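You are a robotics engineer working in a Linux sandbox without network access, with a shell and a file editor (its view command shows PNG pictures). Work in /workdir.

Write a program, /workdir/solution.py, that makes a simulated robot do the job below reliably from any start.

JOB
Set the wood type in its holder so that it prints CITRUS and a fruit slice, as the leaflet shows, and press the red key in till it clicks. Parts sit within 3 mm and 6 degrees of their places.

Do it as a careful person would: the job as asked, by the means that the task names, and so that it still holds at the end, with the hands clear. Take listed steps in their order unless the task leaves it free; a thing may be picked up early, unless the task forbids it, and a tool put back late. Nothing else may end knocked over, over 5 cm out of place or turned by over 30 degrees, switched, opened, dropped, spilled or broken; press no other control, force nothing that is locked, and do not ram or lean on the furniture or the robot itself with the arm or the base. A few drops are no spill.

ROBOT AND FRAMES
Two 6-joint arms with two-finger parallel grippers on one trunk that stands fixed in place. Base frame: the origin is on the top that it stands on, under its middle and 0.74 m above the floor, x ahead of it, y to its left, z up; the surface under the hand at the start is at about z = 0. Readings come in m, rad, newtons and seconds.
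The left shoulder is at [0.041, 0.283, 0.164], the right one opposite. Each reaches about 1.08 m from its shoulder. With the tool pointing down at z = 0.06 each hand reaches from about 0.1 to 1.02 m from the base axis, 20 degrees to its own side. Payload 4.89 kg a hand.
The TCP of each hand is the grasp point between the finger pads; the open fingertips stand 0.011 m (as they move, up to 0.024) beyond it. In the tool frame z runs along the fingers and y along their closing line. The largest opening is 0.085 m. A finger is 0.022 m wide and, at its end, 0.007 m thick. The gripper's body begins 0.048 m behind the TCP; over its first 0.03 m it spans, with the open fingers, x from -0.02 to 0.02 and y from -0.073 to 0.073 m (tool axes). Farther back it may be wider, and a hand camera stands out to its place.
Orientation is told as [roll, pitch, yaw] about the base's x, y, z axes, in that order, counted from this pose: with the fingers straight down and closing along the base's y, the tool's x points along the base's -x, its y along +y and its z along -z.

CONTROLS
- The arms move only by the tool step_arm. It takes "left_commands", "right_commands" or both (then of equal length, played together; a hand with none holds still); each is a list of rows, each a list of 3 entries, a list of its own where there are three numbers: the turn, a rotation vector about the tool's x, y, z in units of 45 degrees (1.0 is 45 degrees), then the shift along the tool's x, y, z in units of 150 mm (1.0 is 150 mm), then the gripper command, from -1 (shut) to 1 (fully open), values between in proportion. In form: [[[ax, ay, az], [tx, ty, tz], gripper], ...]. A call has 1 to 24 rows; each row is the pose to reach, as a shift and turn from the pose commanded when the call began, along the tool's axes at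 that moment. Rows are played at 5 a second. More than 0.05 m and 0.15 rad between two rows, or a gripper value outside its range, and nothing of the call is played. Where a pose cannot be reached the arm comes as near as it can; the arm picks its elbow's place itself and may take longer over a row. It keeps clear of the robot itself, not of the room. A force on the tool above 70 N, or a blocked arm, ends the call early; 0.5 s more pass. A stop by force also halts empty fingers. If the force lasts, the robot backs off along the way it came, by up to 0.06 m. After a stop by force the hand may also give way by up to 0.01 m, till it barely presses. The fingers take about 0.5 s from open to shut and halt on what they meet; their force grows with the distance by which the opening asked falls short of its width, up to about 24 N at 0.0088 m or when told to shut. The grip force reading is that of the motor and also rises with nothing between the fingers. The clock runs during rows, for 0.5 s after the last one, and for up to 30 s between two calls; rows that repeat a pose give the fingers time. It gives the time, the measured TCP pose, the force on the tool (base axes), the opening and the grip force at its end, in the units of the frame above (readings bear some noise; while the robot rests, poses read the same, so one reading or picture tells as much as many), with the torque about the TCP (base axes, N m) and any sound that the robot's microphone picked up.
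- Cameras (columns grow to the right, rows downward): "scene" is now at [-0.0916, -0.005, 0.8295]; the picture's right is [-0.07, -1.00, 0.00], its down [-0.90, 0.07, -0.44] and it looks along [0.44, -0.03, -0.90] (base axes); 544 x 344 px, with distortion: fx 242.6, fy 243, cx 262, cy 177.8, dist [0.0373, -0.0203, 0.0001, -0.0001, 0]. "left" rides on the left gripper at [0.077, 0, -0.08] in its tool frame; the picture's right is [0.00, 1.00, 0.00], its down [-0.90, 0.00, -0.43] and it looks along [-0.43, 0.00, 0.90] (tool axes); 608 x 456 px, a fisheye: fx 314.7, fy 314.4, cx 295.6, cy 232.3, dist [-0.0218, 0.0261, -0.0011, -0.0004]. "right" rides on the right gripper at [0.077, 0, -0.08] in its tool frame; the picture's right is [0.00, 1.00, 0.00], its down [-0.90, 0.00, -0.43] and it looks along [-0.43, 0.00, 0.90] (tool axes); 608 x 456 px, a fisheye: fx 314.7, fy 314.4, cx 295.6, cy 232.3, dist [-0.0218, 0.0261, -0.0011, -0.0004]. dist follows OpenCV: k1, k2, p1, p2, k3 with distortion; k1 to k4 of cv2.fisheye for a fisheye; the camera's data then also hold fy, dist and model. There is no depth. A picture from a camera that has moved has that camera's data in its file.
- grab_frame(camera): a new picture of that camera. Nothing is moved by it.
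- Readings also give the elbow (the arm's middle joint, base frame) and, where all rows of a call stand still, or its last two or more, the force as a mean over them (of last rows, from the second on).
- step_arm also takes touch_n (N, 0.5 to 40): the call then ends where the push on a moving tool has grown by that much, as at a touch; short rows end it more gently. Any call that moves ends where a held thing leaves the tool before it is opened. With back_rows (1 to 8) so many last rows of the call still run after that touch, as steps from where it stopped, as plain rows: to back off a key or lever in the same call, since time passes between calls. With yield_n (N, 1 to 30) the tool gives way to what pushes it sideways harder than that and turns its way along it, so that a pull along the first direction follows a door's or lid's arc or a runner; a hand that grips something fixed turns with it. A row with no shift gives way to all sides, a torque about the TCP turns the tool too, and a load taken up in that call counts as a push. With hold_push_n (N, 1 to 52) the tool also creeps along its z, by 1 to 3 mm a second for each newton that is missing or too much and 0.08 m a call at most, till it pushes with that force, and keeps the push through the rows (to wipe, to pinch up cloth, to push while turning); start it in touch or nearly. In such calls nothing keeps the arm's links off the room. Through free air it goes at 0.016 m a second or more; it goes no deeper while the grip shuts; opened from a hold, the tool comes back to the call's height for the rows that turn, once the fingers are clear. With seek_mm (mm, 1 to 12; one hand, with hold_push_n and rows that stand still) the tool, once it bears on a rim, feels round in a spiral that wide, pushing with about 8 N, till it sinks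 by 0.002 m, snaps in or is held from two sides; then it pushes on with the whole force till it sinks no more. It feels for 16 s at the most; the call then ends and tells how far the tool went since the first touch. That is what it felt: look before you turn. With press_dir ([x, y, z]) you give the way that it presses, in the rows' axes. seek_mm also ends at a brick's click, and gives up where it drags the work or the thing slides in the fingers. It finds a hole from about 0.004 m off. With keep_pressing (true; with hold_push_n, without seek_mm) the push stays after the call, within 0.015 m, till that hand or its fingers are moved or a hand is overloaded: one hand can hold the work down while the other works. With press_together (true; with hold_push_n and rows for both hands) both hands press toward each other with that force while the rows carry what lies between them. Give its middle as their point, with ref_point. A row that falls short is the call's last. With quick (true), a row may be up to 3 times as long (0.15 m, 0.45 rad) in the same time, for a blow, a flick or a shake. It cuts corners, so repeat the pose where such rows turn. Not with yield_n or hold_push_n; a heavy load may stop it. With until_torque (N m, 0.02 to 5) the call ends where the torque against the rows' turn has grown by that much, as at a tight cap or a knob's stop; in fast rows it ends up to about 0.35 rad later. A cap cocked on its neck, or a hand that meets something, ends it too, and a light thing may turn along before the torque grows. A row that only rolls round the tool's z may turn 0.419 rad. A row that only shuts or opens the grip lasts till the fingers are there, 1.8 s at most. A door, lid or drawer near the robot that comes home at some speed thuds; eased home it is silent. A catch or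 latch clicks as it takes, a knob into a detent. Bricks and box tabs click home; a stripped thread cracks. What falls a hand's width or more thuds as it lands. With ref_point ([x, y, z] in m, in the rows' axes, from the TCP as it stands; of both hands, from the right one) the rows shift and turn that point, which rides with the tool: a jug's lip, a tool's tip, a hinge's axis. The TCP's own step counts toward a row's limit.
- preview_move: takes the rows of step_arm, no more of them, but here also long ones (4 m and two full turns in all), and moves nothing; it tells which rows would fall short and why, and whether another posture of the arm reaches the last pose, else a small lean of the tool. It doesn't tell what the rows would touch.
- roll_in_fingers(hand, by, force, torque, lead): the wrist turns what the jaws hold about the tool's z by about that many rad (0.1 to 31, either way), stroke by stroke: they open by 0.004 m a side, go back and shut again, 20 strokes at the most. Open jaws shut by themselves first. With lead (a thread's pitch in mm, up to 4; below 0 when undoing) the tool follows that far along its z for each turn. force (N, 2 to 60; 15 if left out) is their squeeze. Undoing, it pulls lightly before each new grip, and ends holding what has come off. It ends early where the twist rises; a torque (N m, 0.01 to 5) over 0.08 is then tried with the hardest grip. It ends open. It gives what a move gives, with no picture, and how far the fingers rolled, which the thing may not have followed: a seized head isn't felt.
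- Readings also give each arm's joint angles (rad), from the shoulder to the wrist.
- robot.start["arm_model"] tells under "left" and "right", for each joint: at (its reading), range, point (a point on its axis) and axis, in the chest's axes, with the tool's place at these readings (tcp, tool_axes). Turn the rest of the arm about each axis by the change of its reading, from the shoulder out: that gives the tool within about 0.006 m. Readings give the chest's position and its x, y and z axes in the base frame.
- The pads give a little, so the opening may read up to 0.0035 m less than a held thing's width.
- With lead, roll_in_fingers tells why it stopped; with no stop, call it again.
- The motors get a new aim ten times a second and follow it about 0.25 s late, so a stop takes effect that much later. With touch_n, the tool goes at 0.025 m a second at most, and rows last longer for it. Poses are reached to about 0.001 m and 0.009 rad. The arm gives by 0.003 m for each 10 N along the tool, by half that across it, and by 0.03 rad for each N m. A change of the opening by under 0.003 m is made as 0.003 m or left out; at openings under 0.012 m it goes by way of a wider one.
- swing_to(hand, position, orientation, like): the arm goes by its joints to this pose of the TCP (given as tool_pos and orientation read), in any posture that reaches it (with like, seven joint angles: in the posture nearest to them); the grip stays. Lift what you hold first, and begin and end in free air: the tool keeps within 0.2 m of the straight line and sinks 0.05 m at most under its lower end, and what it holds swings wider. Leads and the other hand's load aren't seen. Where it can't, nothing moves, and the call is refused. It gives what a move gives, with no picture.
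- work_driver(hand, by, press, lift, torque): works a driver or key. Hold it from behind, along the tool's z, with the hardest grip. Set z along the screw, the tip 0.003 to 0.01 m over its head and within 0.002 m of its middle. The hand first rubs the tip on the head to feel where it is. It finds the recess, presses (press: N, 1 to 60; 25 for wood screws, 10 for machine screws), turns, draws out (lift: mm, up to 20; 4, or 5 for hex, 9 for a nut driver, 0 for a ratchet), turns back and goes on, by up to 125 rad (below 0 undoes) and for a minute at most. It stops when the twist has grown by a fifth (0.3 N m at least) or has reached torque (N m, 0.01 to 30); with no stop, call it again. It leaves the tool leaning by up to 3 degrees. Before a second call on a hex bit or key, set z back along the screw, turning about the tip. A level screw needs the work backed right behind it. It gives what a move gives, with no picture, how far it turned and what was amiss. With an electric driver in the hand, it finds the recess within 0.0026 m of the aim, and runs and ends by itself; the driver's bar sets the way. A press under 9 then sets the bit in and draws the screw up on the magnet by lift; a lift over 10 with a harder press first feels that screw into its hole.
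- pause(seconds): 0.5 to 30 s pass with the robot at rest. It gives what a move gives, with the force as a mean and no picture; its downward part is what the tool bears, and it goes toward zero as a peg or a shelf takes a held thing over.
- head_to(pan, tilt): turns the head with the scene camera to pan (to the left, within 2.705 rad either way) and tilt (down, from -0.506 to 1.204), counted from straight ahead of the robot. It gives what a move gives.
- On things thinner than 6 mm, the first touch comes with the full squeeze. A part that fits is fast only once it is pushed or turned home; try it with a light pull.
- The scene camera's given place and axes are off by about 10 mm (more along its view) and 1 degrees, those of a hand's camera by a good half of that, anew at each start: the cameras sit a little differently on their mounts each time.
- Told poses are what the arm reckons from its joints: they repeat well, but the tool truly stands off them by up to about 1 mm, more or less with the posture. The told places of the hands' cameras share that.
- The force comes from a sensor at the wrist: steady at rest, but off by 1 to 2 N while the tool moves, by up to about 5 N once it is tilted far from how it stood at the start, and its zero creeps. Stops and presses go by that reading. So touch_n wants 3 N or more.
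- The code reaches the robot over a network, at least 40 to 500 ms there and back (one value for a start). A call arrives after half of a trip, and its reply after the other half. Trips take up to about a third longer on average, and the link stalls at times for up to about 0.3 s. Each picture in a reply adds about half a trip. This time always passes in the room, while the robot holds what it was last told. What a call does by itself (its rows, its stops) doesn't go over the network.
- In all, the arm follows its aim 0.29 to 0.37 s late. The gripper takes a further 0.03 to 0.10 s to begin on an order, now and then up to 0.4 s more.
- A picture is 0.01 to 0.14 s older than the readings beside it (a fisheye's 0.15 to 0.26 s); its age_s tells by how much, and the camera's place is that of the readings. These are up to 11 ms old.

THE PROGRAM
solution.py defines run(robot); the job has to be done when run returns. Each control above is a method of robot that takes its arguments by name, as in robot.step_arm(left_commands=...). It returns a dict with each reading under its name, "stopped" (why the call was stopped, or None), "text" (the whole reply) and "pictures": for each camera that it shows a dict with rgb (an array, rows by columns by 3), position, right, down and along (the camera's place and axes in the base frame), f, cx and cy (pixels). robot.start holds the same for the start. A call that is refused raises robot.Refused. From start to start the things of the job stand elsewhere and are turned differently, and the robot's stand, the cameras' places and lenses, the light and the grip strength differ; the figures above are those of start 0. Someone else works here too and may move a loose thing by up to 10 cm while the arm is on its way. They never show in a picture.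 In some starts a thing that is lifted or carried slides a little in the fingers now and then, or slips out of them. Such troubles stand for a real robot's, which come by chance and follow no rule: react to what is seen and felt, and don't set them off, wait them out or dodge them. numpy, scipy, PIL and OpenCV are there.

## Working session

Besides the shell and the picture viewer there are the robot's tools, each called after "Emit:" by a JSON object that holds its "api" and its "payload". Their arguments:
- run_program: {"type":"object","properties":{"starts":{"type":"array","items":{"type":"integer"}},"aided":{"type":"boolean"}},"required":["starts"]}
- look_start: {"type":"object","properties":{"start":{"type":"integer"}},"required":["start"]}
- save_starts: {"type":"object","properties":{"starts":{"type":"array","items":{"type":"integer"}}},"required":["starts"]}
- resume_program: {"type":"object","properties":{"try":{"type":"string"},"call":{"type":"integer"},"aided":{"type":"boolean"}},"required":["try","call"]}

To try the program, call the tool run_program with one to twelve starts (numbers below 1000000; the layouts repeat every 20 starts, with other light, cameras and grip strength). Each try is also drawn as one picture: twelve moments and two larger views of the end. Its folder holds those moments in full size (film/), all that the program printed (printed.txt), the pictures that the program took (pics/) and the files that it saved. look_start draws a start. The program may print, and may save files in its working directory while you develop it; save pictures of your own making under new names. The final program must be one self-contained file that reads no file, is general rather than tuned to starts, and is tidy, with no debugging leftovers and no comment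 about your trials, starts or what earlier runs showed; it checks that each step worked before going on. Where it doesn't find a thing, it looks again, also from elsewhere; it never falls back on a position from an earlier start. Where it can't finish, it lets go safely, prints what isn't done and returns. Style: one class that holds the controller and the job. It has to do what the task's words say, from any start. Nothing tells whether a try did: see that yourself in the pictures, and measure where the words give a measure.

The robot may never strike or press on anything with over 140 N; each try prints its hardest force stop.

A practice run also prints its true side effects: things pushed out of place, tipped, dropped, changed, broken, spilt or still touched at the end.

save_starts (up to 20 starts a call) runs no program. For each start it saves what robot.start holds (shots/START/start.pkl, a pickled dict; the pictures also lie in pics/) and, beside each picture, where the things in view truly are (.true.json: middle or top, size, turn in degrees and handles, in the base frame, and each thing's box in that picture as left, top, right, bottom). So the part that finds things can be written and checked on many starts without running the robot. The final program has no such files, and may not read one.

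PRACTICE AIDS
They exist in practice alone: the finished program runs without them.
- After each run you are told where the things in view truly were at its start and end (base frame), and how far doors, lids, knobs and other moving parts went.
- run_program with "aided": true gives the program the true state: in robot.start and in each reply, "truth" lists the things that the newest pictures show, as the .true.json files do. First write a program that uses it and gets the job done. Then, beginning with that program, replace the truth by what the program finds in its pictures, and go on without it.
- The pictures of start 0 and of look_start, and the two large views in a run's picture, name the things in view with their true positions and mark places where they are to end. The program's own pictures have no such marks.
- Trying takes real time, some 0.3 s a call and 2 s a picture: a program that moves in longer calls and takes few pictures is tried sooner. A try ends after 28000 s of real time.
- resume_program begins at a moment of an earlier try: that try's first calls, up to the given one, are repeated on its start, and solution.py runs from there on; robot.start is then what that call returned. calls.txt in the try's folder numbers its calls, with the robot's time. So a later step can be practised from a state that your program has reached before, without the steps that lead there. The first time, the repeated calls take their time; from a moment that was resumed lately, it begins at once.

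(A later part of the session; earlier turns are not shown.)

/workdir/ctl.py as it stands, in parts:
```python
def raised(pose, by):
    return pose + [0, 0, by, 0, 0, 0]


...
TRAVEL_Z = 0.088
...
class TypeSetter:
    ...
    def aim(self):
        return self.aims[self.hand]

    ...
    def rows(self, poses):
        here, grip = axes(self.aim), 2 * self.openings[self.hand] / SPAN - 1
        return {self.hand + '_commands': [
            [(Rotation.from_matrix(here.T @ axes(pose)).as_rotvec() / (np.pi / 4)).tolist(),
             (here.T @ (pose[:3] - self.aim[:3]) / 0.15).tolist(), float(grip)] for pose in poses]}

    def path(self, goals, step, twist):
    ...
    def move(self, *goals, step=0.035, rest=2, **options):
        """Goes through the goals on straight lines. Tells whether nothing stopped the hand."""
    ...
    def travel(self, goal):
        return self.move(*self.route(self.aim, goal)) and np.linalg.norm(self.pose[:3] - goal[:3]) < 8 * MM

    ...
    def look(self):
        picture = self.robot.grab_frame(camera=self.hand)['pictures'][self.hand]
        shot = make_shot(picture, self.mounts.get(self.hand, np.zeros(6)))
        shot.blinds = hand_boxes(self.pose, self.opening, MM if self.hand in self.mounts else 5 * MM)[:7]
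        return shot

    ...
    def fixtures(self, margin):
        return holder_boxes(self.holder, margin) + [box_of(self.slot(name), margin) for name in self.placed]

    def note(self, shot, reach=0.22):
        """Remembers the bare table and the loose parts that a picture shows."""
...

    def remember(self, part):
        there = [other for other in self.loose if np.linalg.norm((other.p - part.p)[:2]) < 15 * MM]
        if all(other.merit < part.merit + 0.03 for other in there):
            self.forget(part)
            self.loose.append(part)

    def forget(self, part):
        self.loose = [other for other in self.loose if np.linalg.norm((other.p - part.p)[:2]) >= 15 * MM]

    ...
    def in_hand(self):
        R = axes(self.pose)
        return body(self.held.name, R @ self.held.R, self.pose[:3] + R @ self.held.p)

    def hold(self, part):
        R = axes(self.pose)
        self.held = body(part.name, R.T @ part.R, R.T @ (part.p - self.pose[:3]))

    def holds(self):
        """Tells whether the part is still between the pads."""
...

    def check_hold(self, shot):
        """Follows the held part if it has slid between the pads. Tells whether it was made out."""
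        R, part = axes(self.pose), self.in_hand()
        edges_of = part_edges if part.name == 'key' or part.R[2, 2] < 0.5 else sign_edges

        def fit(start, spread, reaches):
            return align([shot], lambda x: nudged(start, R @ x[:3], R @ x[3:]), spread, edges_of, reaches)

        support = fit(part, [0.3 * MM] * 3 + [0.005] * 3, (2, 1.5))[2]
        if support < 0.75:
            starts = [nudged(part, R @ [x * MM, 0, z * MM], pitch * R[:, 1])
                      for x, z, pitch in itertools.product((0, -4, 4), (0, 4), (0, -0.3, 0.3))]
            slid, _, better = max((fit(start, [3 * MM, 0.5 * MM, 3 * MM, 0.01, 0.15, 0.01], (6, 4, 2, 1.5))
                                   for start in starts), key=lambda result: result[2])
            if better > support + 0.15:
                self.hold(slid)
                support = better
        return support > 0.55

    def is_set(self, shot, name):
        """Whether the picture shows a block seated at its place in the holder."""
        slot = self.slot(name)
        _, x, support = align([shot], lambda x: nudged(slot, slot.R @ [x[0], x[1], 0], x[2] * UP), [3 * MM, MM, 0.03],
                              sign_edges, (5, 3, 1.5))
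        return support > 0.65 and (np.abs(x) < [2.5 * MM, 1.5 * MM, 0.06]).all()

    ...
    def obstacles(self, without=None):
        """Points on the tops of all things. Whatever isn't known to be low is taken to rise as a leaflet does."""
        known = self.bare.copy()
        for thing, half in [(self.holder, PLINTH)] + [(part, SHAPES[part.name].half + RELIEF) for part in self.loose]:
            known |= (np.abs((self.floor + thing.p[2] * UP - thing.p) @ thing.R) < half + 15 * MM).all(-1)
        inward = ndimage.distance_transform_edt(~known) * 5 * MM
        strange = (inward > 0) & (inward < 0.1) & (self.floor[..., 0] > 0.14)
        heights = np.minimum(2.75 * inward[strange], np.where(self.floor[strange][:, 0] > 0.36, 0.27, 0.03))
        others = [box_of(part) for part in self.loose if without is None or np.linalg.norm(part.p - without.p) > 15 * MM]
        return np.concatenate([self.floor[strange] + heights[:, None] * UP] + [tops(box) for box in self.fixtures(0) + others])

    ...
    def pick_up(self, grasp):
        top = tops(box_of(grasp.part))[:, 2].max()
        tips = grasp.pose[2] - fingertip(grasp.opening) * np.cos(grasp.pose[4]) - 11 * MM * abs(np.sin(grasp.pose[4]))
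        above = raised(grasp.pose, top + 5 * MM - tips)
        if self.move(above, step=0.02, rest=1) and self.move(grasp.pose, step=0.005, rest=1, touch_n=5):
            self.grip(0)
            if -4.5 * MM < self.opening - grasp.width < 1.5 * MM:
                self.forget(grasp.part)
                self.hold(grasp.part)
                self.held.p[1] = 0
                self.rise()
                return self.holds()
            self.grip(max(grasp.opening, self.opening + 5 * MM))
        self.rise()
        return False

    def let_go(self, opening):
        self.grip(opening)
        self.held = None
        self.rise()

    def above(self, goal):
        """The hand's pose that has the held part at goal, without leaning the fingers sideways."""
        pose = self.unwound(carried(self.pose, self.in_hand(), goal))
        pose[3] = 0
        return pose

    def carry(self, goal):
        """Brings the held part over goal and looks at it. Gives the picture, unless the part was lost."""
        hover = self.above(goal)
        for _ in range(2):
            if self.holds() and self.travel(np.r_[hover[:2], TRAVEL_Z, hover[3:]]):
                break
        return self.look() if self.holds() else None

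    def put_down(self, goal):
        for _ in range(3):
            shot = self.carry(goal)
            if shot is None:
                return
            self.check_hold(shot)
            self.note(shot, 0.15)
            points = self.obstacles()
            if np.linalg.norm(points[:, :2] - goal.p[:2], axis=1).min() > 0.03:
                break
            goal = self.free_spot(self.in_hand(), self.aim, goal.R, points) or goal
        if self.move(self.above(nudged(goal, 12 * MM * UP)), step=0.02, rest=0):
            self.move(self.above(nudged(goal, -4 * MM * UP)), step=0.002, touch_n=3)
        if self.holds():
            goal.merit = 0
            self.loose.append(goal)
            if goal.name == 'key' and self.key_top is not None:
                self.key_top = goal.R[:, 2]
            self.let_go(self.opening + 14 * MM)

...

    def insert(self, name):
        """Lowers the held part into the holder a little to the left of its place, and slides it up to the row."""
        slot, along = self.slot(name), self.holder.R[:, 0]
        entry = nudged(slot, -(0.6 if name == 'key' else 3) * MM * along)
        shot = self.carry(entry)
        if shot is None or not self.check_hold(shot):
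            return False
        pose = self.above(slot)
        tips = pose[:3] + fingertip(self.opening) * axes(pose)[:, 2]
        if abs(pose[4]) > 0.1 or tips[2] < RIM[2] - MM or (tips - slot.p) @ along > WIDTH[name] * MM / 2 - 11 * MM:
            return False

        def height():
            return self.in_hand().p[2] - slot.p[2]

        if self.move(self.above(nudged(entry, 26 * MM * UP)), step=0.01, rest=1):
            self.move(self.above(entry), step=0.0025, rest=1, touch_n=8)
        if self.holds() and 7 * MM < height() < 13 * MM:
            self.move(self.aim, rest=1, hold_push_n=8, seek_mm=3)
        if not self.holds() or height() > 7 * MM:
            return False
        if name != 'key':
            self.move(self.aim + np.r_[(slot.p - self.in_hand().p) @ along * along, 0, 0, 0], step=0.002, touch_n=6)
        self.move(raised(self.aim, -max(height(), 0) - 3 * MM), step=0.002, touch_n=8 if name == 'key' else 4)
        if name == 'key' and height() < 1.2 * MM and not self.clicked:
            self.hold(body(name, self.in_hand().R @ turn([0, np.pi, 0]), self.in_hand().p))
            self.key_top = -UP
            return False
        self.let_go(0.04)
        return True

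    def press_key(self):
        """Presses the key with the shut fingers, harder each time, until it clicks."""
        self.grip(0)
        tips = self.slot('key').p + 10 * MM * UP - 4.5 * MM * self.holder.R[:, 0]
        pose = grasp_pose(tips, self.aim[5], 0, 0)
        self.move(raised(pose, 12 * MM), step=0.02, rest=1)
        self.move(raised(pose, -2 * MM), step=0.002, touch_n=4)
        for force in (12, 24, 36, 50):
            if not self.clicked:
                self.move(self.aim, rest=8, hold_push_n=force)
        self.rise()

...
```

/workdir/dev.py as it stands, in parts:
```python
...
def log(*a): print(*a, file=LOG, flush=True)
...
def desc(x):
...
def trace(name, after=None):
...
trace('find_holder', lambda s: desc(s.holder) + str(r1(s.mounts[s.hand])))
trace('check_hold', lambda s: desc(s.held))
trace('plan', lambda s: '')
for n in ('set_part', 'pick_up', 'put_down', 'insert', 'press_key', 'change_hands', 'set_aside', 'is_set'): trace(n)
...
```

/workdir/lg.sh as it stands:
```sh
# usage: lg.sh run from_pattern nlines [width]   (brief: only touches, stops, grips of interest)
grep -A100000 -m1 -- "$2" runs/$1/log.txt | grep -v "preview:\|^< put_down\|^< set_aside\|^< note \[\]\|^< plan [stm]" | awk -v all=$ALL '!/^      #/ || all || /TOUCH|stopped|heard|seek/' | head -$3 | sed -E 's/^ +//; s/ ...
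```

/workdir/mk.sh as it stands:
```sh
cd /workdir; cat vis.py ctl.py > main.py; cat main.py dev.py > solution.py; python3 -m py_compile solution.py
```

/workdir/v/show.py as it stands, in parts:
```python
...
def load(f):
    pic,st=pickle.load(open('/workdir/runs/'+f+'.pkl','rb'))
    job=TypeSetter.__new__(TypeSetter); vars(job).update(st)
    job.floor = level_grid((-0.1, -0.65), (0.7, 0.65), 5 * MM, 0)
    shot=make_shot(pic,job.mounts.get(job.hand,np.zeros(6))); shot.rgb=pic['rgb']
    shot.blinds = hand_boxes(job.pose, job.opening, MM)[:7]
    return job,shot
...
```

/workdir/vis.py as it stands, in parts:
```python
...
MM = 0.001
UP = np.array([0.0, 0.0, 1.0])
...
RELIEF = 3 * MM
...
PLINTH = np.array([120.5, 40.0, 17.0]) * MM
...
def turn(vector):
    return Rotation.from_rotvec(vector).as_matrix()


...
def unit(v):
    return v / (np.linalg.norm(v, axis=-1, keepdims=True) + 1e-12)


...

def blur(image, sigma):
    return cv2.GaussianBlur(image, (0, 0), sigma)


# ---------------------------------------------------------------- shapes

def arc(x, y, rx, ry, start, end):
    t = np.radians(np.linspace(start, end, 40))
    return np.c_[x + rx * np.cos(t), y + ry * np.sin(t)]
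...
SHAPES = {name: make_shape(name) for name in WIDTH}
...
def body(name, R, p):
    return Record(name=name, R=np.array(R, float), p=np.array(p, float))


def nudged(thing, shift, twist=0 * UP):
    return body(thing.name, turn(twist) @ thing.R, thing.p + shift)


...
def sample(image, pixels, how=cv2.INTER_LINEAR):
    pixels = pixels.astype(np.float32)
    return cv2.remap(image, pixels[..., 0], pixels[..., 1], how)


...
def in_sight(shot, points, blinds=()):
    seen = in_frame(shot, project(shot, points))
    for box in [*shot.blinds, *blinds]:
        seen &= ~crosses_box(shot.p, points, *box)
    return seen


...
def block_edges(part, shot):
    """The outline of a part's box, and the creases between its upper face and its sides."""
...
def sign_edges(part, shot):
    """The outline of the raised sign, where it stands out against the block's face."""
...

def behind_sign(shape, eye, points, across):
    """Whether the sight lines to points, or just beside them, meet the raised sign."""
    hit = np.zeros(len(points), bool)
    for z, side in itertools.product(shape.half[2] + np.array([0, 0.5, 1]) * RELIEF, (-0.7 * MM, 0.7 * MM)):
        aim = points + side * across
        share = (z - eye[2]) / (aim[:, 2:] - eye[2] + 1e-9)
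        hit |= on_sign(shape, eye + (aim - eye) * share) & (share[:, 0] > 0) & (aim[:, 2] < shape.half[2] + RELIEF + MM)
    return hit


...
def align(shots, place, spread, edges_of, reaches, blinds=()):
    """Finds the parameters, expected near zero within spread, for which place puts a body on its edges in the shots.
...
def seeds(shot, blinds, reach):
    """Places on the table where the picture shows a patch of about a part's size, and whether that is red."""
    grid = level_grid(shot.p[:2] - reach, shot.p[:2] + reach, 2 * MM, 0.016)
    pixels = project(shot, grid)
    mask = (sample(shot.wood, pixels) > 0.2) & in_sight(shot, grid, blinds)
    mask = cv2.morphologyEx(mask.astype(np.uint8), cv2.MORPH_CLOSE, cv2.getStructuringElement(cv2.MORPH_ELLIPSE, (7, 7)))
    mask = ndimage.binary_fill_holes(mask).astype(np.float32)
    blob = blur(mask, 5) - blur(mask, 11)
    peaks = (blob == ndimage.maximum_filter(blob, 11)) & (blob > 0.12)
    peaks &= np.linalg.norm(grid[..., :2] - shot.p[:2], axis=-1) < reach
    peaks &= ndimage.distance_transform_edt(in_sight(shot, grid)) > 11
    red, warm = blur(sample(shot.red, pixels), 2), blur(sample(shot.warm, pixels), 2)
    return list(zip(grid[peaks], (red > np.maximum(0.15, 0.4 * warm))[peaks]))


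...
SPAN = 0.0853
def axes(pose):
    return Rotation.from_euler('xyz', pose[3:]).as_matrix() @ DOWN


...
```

View /workdir/v/a2.png

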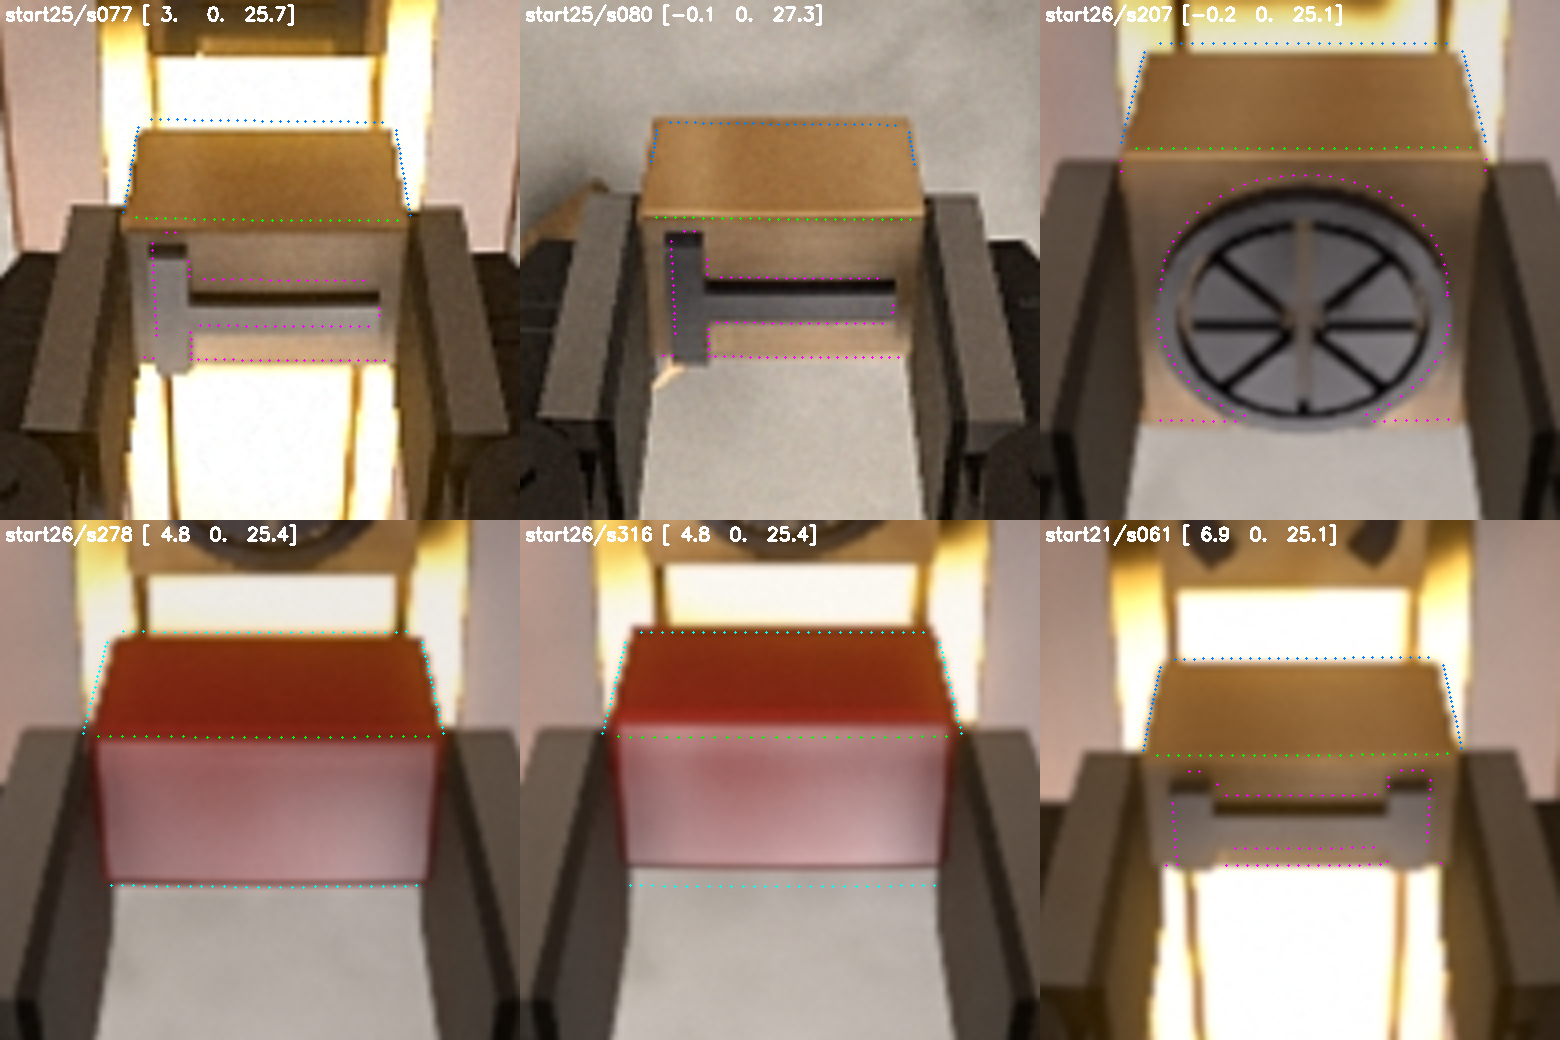

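```bash
cd /workdir && python3 - <<'E'
import re
v=open('vis.py').read(); c=open('ctl.py').read()
def rep(s,a,b):
    assert s.count(a)==1,(s.count(a),a); return s.replace(a,b)
v=rep(v,'''    mask = (sample(shot.wood, pixels) > 0.2) & in_sight(shot, grid, blinds)
    mask = cv2.morphologyEx(mask.astype(np.uint8), cv2.MORPH_CLOSE, cv2.getStructuringElement(cv2.MORPH_ELLIPSE, (7, 7)))
    mask = ndimage.binary_fill_holes(mask).astype(np.float32)
''','''    wood = (sample(shot.wood, pixels) > 0.2) & in_sight(shot, grid, blinds)
    signs = (sample(shot.table, pixels) < 0.5) & closed(wood, 17)
    mask = ndimage.binary_fill_holes(closed(wood, 7) | signs).astype(np.float32)
''')
v=rep(v,'''def blur(image, sigma):
    return cv2.GaussianBlur(image, (0, 0), sigma)
''','''def blur(image, sigma):
    return cv2.GaussianBlur(image, (0, 0), sigma)


def closed(mask, size):
    disc = cv2.getStructuringElement(cv2.MORPH_ELLIPSE, (size, size))
    return cv2.morphologyEx(mask.astype(np.uint8), cv2.MORPH_CLOSE, disc) > 0
''')
v=rep(v,'''def behind_sign(shape''','''def inner_edges(part, shot):
    """The edges that look the same against any background."""
    return [edge for edge in block_edges(part, shot) if edge[0] in ('light', 'red')] + sign_edges(part, shot)


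def behind_sign(shape''')
open('vis.py','w').write(v)
E
sh mk.sh; cd v; cat > a3.py <<'E'
from show import *
import glob,re
for f,p in [('020_start24/s210',(468,126.6)),('020_start25/s160',(243.5,258.5)),('020_start25/s167',(243.5,258.5)),('020_start26/s143',(407.4,-95.3)),('020_start26/s150',(407.4,-95.3)),('020_start26/s194',(359.5,-123))]:
    job,shot=load(f)
    s=seeds(shot,job.fixtures(1.5*MM),0.15)
    print(f,[np.round(c[:2]*1000-p).tolist() for c,r in s if np.linalg.norm(c[:2]*1000-p)<30],[(q.name,round(q.score,2)) for q in job.note(shot,0.15)])
for d in sorted(glob.glob('/workdir/runs/020_*')):
    L=open(d+'/log.txt').read().split('\n'); out=[]
    for i,l in enumerate(L):
        if l.startswith('> insert'):
            s=next((m.split()[3] for m in L[i:i+8] if m.startswith('< look')),None)
            if not s: continue
            job,shot=load(d[14:]+'/'+s); R,part=axes(job.pose),job.in_hand()
            fits=[]
            for drop in (0,3,6):
                st=nudged(part,-drop*MM*UP)
                b,x,su=align([shot],lambda x:nudged(st,R@x[:3],x[3]*R[:,1]),[0.15*MM,0.3*MM,2*MM,0.005],inner_edges,(3,2,1.5))
                fits.append((su,(part.p-b.p)[2]*1000,x[0]*1000))
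            su,dz,dx=max(fits)
            out.append('%s %.2f z%.1f x%.1f|'%(part.name[:2],su,dz,dx))
    print(d[-2:],*out)
E
python3 a3.py
```

```text
020_start24/s210 [[-1.0, 1.0]] [('slice', np.float32(0.94))]
020_start25/s160 [[1.0, 3.0]] [('slice', np.float32(0.95))]
020_start25/s167 [[-2.0, 1.0]] [('slice', np.float32(0.97))]
020_start26/s143 [[2.0, -3.0]] [('slice', np.float32(0.95))]
020_start26/s150 [[-0.0, 1.0]] [('slice', np.float32(0.95))]
020_start26/s194 [[-1.0, 0.0]] [('slice', np.float32(0.94)), ('key', np.float32(0.95))]
21 C 0.60 z-1.7 x-0.0| I 0.35 z5.3 x-0.0| I 0.35 z5.5 x-0.0|
22 C 0.59 z-1.5 x-0.0| I 0.45 z-0.8 x-0.0| T 0.67 z-0.4 x0.0| R 0.67 z-1.0 x-0.0| U 0.72 z-0.4 x0.0| S 0.50 z-0.3 x0.0| sl 0.71 z-1.1 x-0.0| ke 0.45 z-0.7 x-0.0|
23 C 0.54 z1.6 x-0.0| I 0.56 z-0.1 x0.0| T 0.53 z0.1 x-0.0| R 0.67 z-0.4 x-0.0| U 0.73 z-1.2 x0.0| S 0.62 z-0.1 x-0.0| sl 0.69 z-0.4 x-0.0| ke 0.65 z-0.6 x-0.0| ke 0.77 z-0.5 x-0.0|
24 C 0.82 z0.0 x0.0| I 0.49 z-0.6 x-0.0| T 0.76 z-1.0 x-0.0| R 0.67 z-0.7 x-0.0| U 0.67 z-1.5 x-0.0| S 0.59 z-0.5 x0.0|
25 C 0.60 z-1.7 x-0.0| I 0.39 z-0.9 x-0.0| T 0.58 z-1.9 x-0.0| T 0.57 z-0.6 x-0.0| R 0.61 z-0.5 x-0.0| U 0.67 z-0.5 x0.0| S 0.58 z-0.1 x0.0|
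26 C 0.72 z-0.6 x-0.0| I 0.46 z-1.5 x-0.0| T 0.74 z-1.7 x-0.0| R 0.55 z-2.1 x-0.0| U 0.65 z-0.7 x-0.0| S 0.54 z0.4 x0.0| sl 0.69 z-0.8 x0.0| ke 0.35 z-0.8 x-0.0| ke 0.44 z-0.4 x-0.1| ke 0.42 z2.1 x-0.1| ke 0.62 z-0.5 x-0.1| ke 0.55 z1.8 x-0.1|
27 C 0.75 z-1.2 x-0.0| I 0.42 z-0.6 x0.0| T 0.51 z-1.2 x-0.0| R 0.56 z-1.2 x-0.0| U 0.72 z-1.1 x-0.0| S 0.66 z-0.3 x-0.0| sl 0.62 z-0.5 x0.0| ke 0.56 z-1.6 x-0.0| ke 0.70 z-0.4 x-0.0|
28 C 0.73 z-0.6 x-0.0| I 0.46 z-1.4 x-0.0| I 0.42 z-1.7 x-0.0| T 0.68 z-0.4 x0.0| R 0.59 z-0.7 x-0.0| U 0.70 z-0.9 x-0.0| S 0.62 z0.4 x-0.0| sl 0.68 z-0.5 x0.0| ke 0.47 z-0.4 x-0.0| ke 0.82 z-0.8 x-0.0| ke 0.59 z-0.5 x-0.0| ke 0.53 z-1.8 x-0.0| ke 0.65 z-0.9 x-0.1| ke 0.62 z0.1 x-0.0|
```

```bash
cd /workdir && ALL=1 sh lg.sh 020_start22 "set_part R" 17 170; echo; ALL=1 sh lg.sh 020_start27 "set_part I" 17 170; echo;  ALL=1 sh lg.sh 020_start26 "pick_up set slice@.414" 9 170; grep -h "stopped in\|left the" runs/020_start26/log.txt | grep -v TOUCH | head -3 | cut -c1-300
```

```text
> set_part R
#85 r n13 [385.7,140.1,88.2] [-0.1,-0.1,16.4] o44.2 F[0.0,-0.3,0.6]   
< look shot s086
< note [S@[323.6,105.1,10.0]/[0.0,0.0,108.0] sc0.96 su0.97; R@[384.8,139.8,10.0]/[0.0,0.0,-163.3] sc0.93 su0.93] 
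> pick_up set R@[384.8,139.8,10.0]/[0.0,0.0,-163.3] pose [386.7,140.4,35.1] [0.0,0.0,17.0] open 44
#87 r n3 [387.4,140.6,50.4] [-0.1,-0.1,16.4] o44.2 F[-0.1,-0.4,0.6]   
#88 r n5 [386.7,140.4,35.1] [-0.1,-0.1,16.5] o44.2 F[0.2,0.1,0.5] t5  
#89 r n3 [386.7,140.4,35.0] [-0.1,-0.1,16.5] o0.0 F[0.1,0.0,0.4]   
#90 r n3 [386.7,140.4,35.0] [-0.1,-0.1,16.4] o43.5 F[0.4,0.3,0.4]   
#91 r n6 [386.6,140.0,88.2] [-0.1,-0.1,16.4] o43.5 F[0.2,0.0,0.0]   
< pick_up False 
#93 r n3 [386.6,140.0,88.1] [-0.1,-0.1,16.9] o43.5 F[-0.1,-0.2,-0.1]   
< look shot s094
< note [S@[323.8,105.2,10.0]/[0.0,0.0,107.7] sc0.97 su0.98] 
#96 r n9 [380.7,99.8,200.0] [0.2,0.1,0.1] o85.1 F[0.4,0.0,0.2]   
< look shot s097
< note [O@[279.0,293.9,10.0]/[0.0,0.0,86.3] sc0.94 su0.97; S@[323.6,105.2,10.0]/[0.0,0.0,108.4] sc0.97 su0.91; R@[418.0,59.7,10.0]/[0.0,0.0,-161.2] sc0.93 su0.98] 

> set_part I
#53 r n13 [322.4,-197.1,87.8] [0.0,0.2,156.5] o44.1 F[1.2,1.2,-0.1]   
< look shot s054
< note [I@[315.8,-193.9,10.0]/[0.0,0.0,156.4] sc0.94 su0.99; R@[387.2,-74.1,10.0]/[0.0,0.0,93.7] sc0.95 su1.00; key@[406.6,-258.5,8.0]/[-116.5,90.0,0.0] sc0.99 su0.98] 
> pick_up set I@[315.8,-193.9,10.0]/[0.0,0.0,156.4] pose [321.7,-196.5,35.1] [0.0,0.0,156.0] open 44
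#55 r n3 [322.0,-196.1,50.5] [0.0,0.2,156.4] o44.1 F[0.9,0.8,-0.8]   
#56 r n5 [321.9,-196.1,35.6] [0.0,0.2,156.4] o44.1 F[0.3,0.5,-0.2] t5  
#57 r n3 [321.9,-196.1,35.6] [0.0,0.2,156.4] o0.0 F[0.4,0.6,-0.2]   
#58 r n3 [321.9,-196.1,35.5] [0.0,0.2,156.4] o44.1 F[0.4,0.2,-0.3]   
#59 r n6 [321.7,-196.1,88.2] [0.2,-0.1,156.4] o44.1 F[1.2,0.0,-0.4]   
< pick_up False 
#61 r n3 [309.5,-191.6,87.9] [0.2,-0.1,156.4] o44.1 F[1.2,0.7,-0.3]   
< look shot s062
< note [I@[304.5,-265.5,10.0]/[0.0,0.0,157.7] sc0.94 su0.93; R@[387.2,-74.3,10.0]/[0.0,0.0,94.3] sc0.93 su0.91] 
#65 r n5 [298.3,-263.1,87.7] [0.0,0.0,157.7] o44.1 F[2.2,-0.2,0.3]   
< look shot s066
< note [E@[254.4,-246.7,10.0]/[0.0,0.0,-102.3] sc0.91 su0.98; I@[304.8,-264.7,10.0]/[0.0,0.0,157.7] sc0.94 su0.93; key@[407.1,-257.7,8.0]/[-116.7,90.0,0.0] sc0.99 su0.98]

> pick_up set slice@[414.1,-92.4,10.0]/[0.0,0.0,149.8] pose [414.1,-92.4,35.1] [0.0,0.0,-30.0] open 44
#184 r n3 [414.1,-92.3,49.8] [0.0,0.1,-30.0] o43.7 F[-0.2,0.2,0.3]   
#185 r n4 [414.2,-92.4,35.2] [0.0,0.0,-30.0] o43.7 F[0.1,0.8,0.3] t5  
#186 r n3 [414.2,-92.4,35.1] [0.0,0.1,-30.0] o0.0 F[-0.4,0.8,0.4]   
#187 r n3 [414.2,-92.4,35.2] [0.0,0.1,-30.0] o44.0 F[-0.6,0.4,0.5]   
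#188 r n6 [414.1,-92.5,88.4] [0.0,0.1,-30.0] o44.0 F[0.0,0.4,-0.5]   
< pick_up False 
#190 r n3 [414.2,-92.5,88.3] [0.0,0.1,-30.0] o44.0 F[-0.5,0.1,-0.4]   
< look shot s191
      #113 t183.6 r n2 [281.9, 10.7, 56.0] [-0.6, 0.1, 95.1] o30.1 F[1.3, 0.3, 0.5] T[0.07, 0.0, -0.01] {'hold_push_n': 8, 'seek_mm': 3} stopped in row 2 (right hand): it sank and bears again, or is held from two sides [('the right tool went since the first touch', [-0.0007, 0.0009, 0.0002])]
      #133 t212.2 r n2 [281.3, 30.7, 56.1] [0.2, -1.3, 94.1] o30.1 F[-0.9, 0.1, 0.8] T[0.01, -0.1, 0.01] {'hold_push_n': 8, 'seek_mm': 3} stopped in row 2 (right hand): it sank and bears again, or is held from two sides [('the right tool went since the first touch', [-0.0003, -0.0007, -0.0095])]
      #175 t266.6 r n6 [407.7, -95.4, 88.5] [-0.1, 0.2, 17.4] o0.0 F[-0.6, 0.2, -0.9] T[-0.01, -0.07, 0.0]  stopped in row 5 (right hand): the held thing left the tool 
```

```bash
cd /workdir && python3 - <<'E'
v=open('vis.py').read(); c=open('ctl.py').read(); d=open('dev.py').read()
def rep(s,a,b):
    assert s.count(a)==1,(s.count(a),a); return s.replace(a,b)
def cut(s,a,b):
    i=s.index(a); j=s.index(b,i); return s[:i]+s[j:]
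c=rep(c,'''        here, grip = axes(self.aim), 2 * self.openings[self.hand] / SPAN - 1
        return {self.hand + '_commands': [
            [(Rotation.from_matrix(here.T @ axes(pose)).as_rotvec() / (np.pi / 4)).tolist(),
             (here.T @ (pose[:3] - self.aim[:3]) / 0.15).tolist(), float(grip)] for pose in poses]}
''','''        here, grip = axes(self.aim), float(2 * self.openings[self.hand] / SPAN - 1)
        rows, twist = [], np.zeros(3)
        for pose in poses:
            short = Rotation.from_matrix(here.T @ axes(pose)).as_rotvec()
            twist = min(short, short - 2 * np.pi * unit(short), key=lambda way: np.linalg.norm(way - twist))
            rows.append([(twist / (np.pi / 4)).tolist(), (here.T @ (pose[:3] - self.aim[:3]) / 0.15).tolist(), grip])
        return {self.hand + '_commands': rows}
''')
c=cut(c,'    def check_hold(self, shot):','    def is_set(self')
c=rep(c,'''        _, x, support = align([shot], lambda x: nudged(slot, slot.R @ [x[0], x[1], 0], x[2] * UP), [3 * MM, MM, 0.03],
                              sign_edges, (5, 3, 1.5))
''','''        _, x, support = align([shot], lambda x: nudged(slot, slot.R @ [x[0], x[1], 0], x[2] * UP), [3 * MM, MM, 0.03],
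                              sign_edges, (5, 3, 1.5))
''')
c=rep(c,'''        known = self.bare.copy()
        for thing, half in [(self.holder, PLINTH)] + [(part, SHAPES[part.name].half + RELIEF) for part in self.loose]:
            known |= (np.abs((self.floor + thing.p[2] * UP - thing.p) @ thing.R) < half + 15 * MM).all(-1)
''','''        known = self.bare | np.any([self.cells_under(thing) for thing in [self.holder] + self.loose], axis=0)
''')
c=rep(c,'''    def remember(self, part):''','''    def cells_under(self, thing):
        half = PLINTH if thing is self.holder else SHAPES[thing.name].half + RELIEF
        return (np.abs((self.floor + thing.p[2] * UP - thing.p) @ thing.R) < half + 15 * MM).all(-1)

    def remember(self, part):''')
c=rep(c,'''                self.forget(grasp.part)
                self.hold(grasp.part)''','''                self.forget(grasp.part)
                self.bare |= self.cells_under(grasp.part)
                self.hold(grasp.part)''')
c=rep(c,'''        """Brings the held part over goal and looks at it. Gives the picture, unless the part was lost."""
        hover = self.above(goal)
        for _ in range(2):
            if self.holds() and self.travel(np.r_[hover[:2], TRAVEL_Z, hover[3:]]):
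                break
        return self.look() if self.holds() else None
''','''        """Brings the held part over goal. Tells whether it got there."""
        hover = self.above(goal)
        for _ in range(2):
            if self.holds() and self.travel(np.r_[hover[:2], TRAVEL_Z, hover[3:]]):
                return self.holds()
        return False
''')
c=rep(c,'''            shot = self.carry(goal)
            if shot is None:
                return
            self.check_hold(shot)
            self.note(shot, 0.15)
''','''            if not self.carry(goal):
                return
            self.note(self.look(), 0.15)
''')
i=c.index('    def insert(self, name):'); j=c.index('    def press_key(self):')
c=c[:i]+'''    def insert(self, name):
        """Lowers the held part into the holder a little to the left of its place, and slides it up to the row."""
        slot, along = self.slot(name), self.holder.R[:, 0]

        def height():
            return self.in_hand().p[2] - slot.p[2]

        for gap in (0.7, 2) if name == 'key' else (5, 9):
            entry = nudged(slot, -gap * MM * along)
            if not self.carry(entry):
                return False
            if self.move(self.above(nudged(entry, 26 * MM * UP)), step=0.01, rest=1):
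                self.move(self.above(entry), step=0.0025, rest=1, touch_n=8)
            if not self.holds() or height() < 17 * MM:
                break
        if self.holds() and 7 * MM < height() < 17 * MM:
            self.move(self.aim, rest=1, hold_push_n=8, seek_mm=3)
        if self.holds() and height() < 7 * MM and name != 'key':
            self.move(self.aim + np.r_[(gap + 6) * MM * along, 0, 0, 0], step=0.0015, touch_n=5)
        if self.holds() and height() < 7 * MM:
            self.move(raised(self.aim, -max(height(), 0) - 3 * MM), step=0.002, touch_n=8 if name == 'key' else 4)
        if not self.holds() or height() >= 7 * MM:
            return False
        if name == 'key' and height() < 1.5 * MM and not self.clicked:
            self.hold(body(name, self.in_hand().R @ turn([0, np.pi, 0]), self.in_hand().p))
            self.key_top = -UP
            return False
        self.let_go(0.04)
        return True

'''+c[j:]
d=rep(d,"trace('check_hold', lambda s: desc(s.held))\n","")
open('vis.py','w').write(v);open('ctl.py','w').write(c);open('dev.py','w').write(d)
E
sh mk.sh
```

```text
(no output)
```

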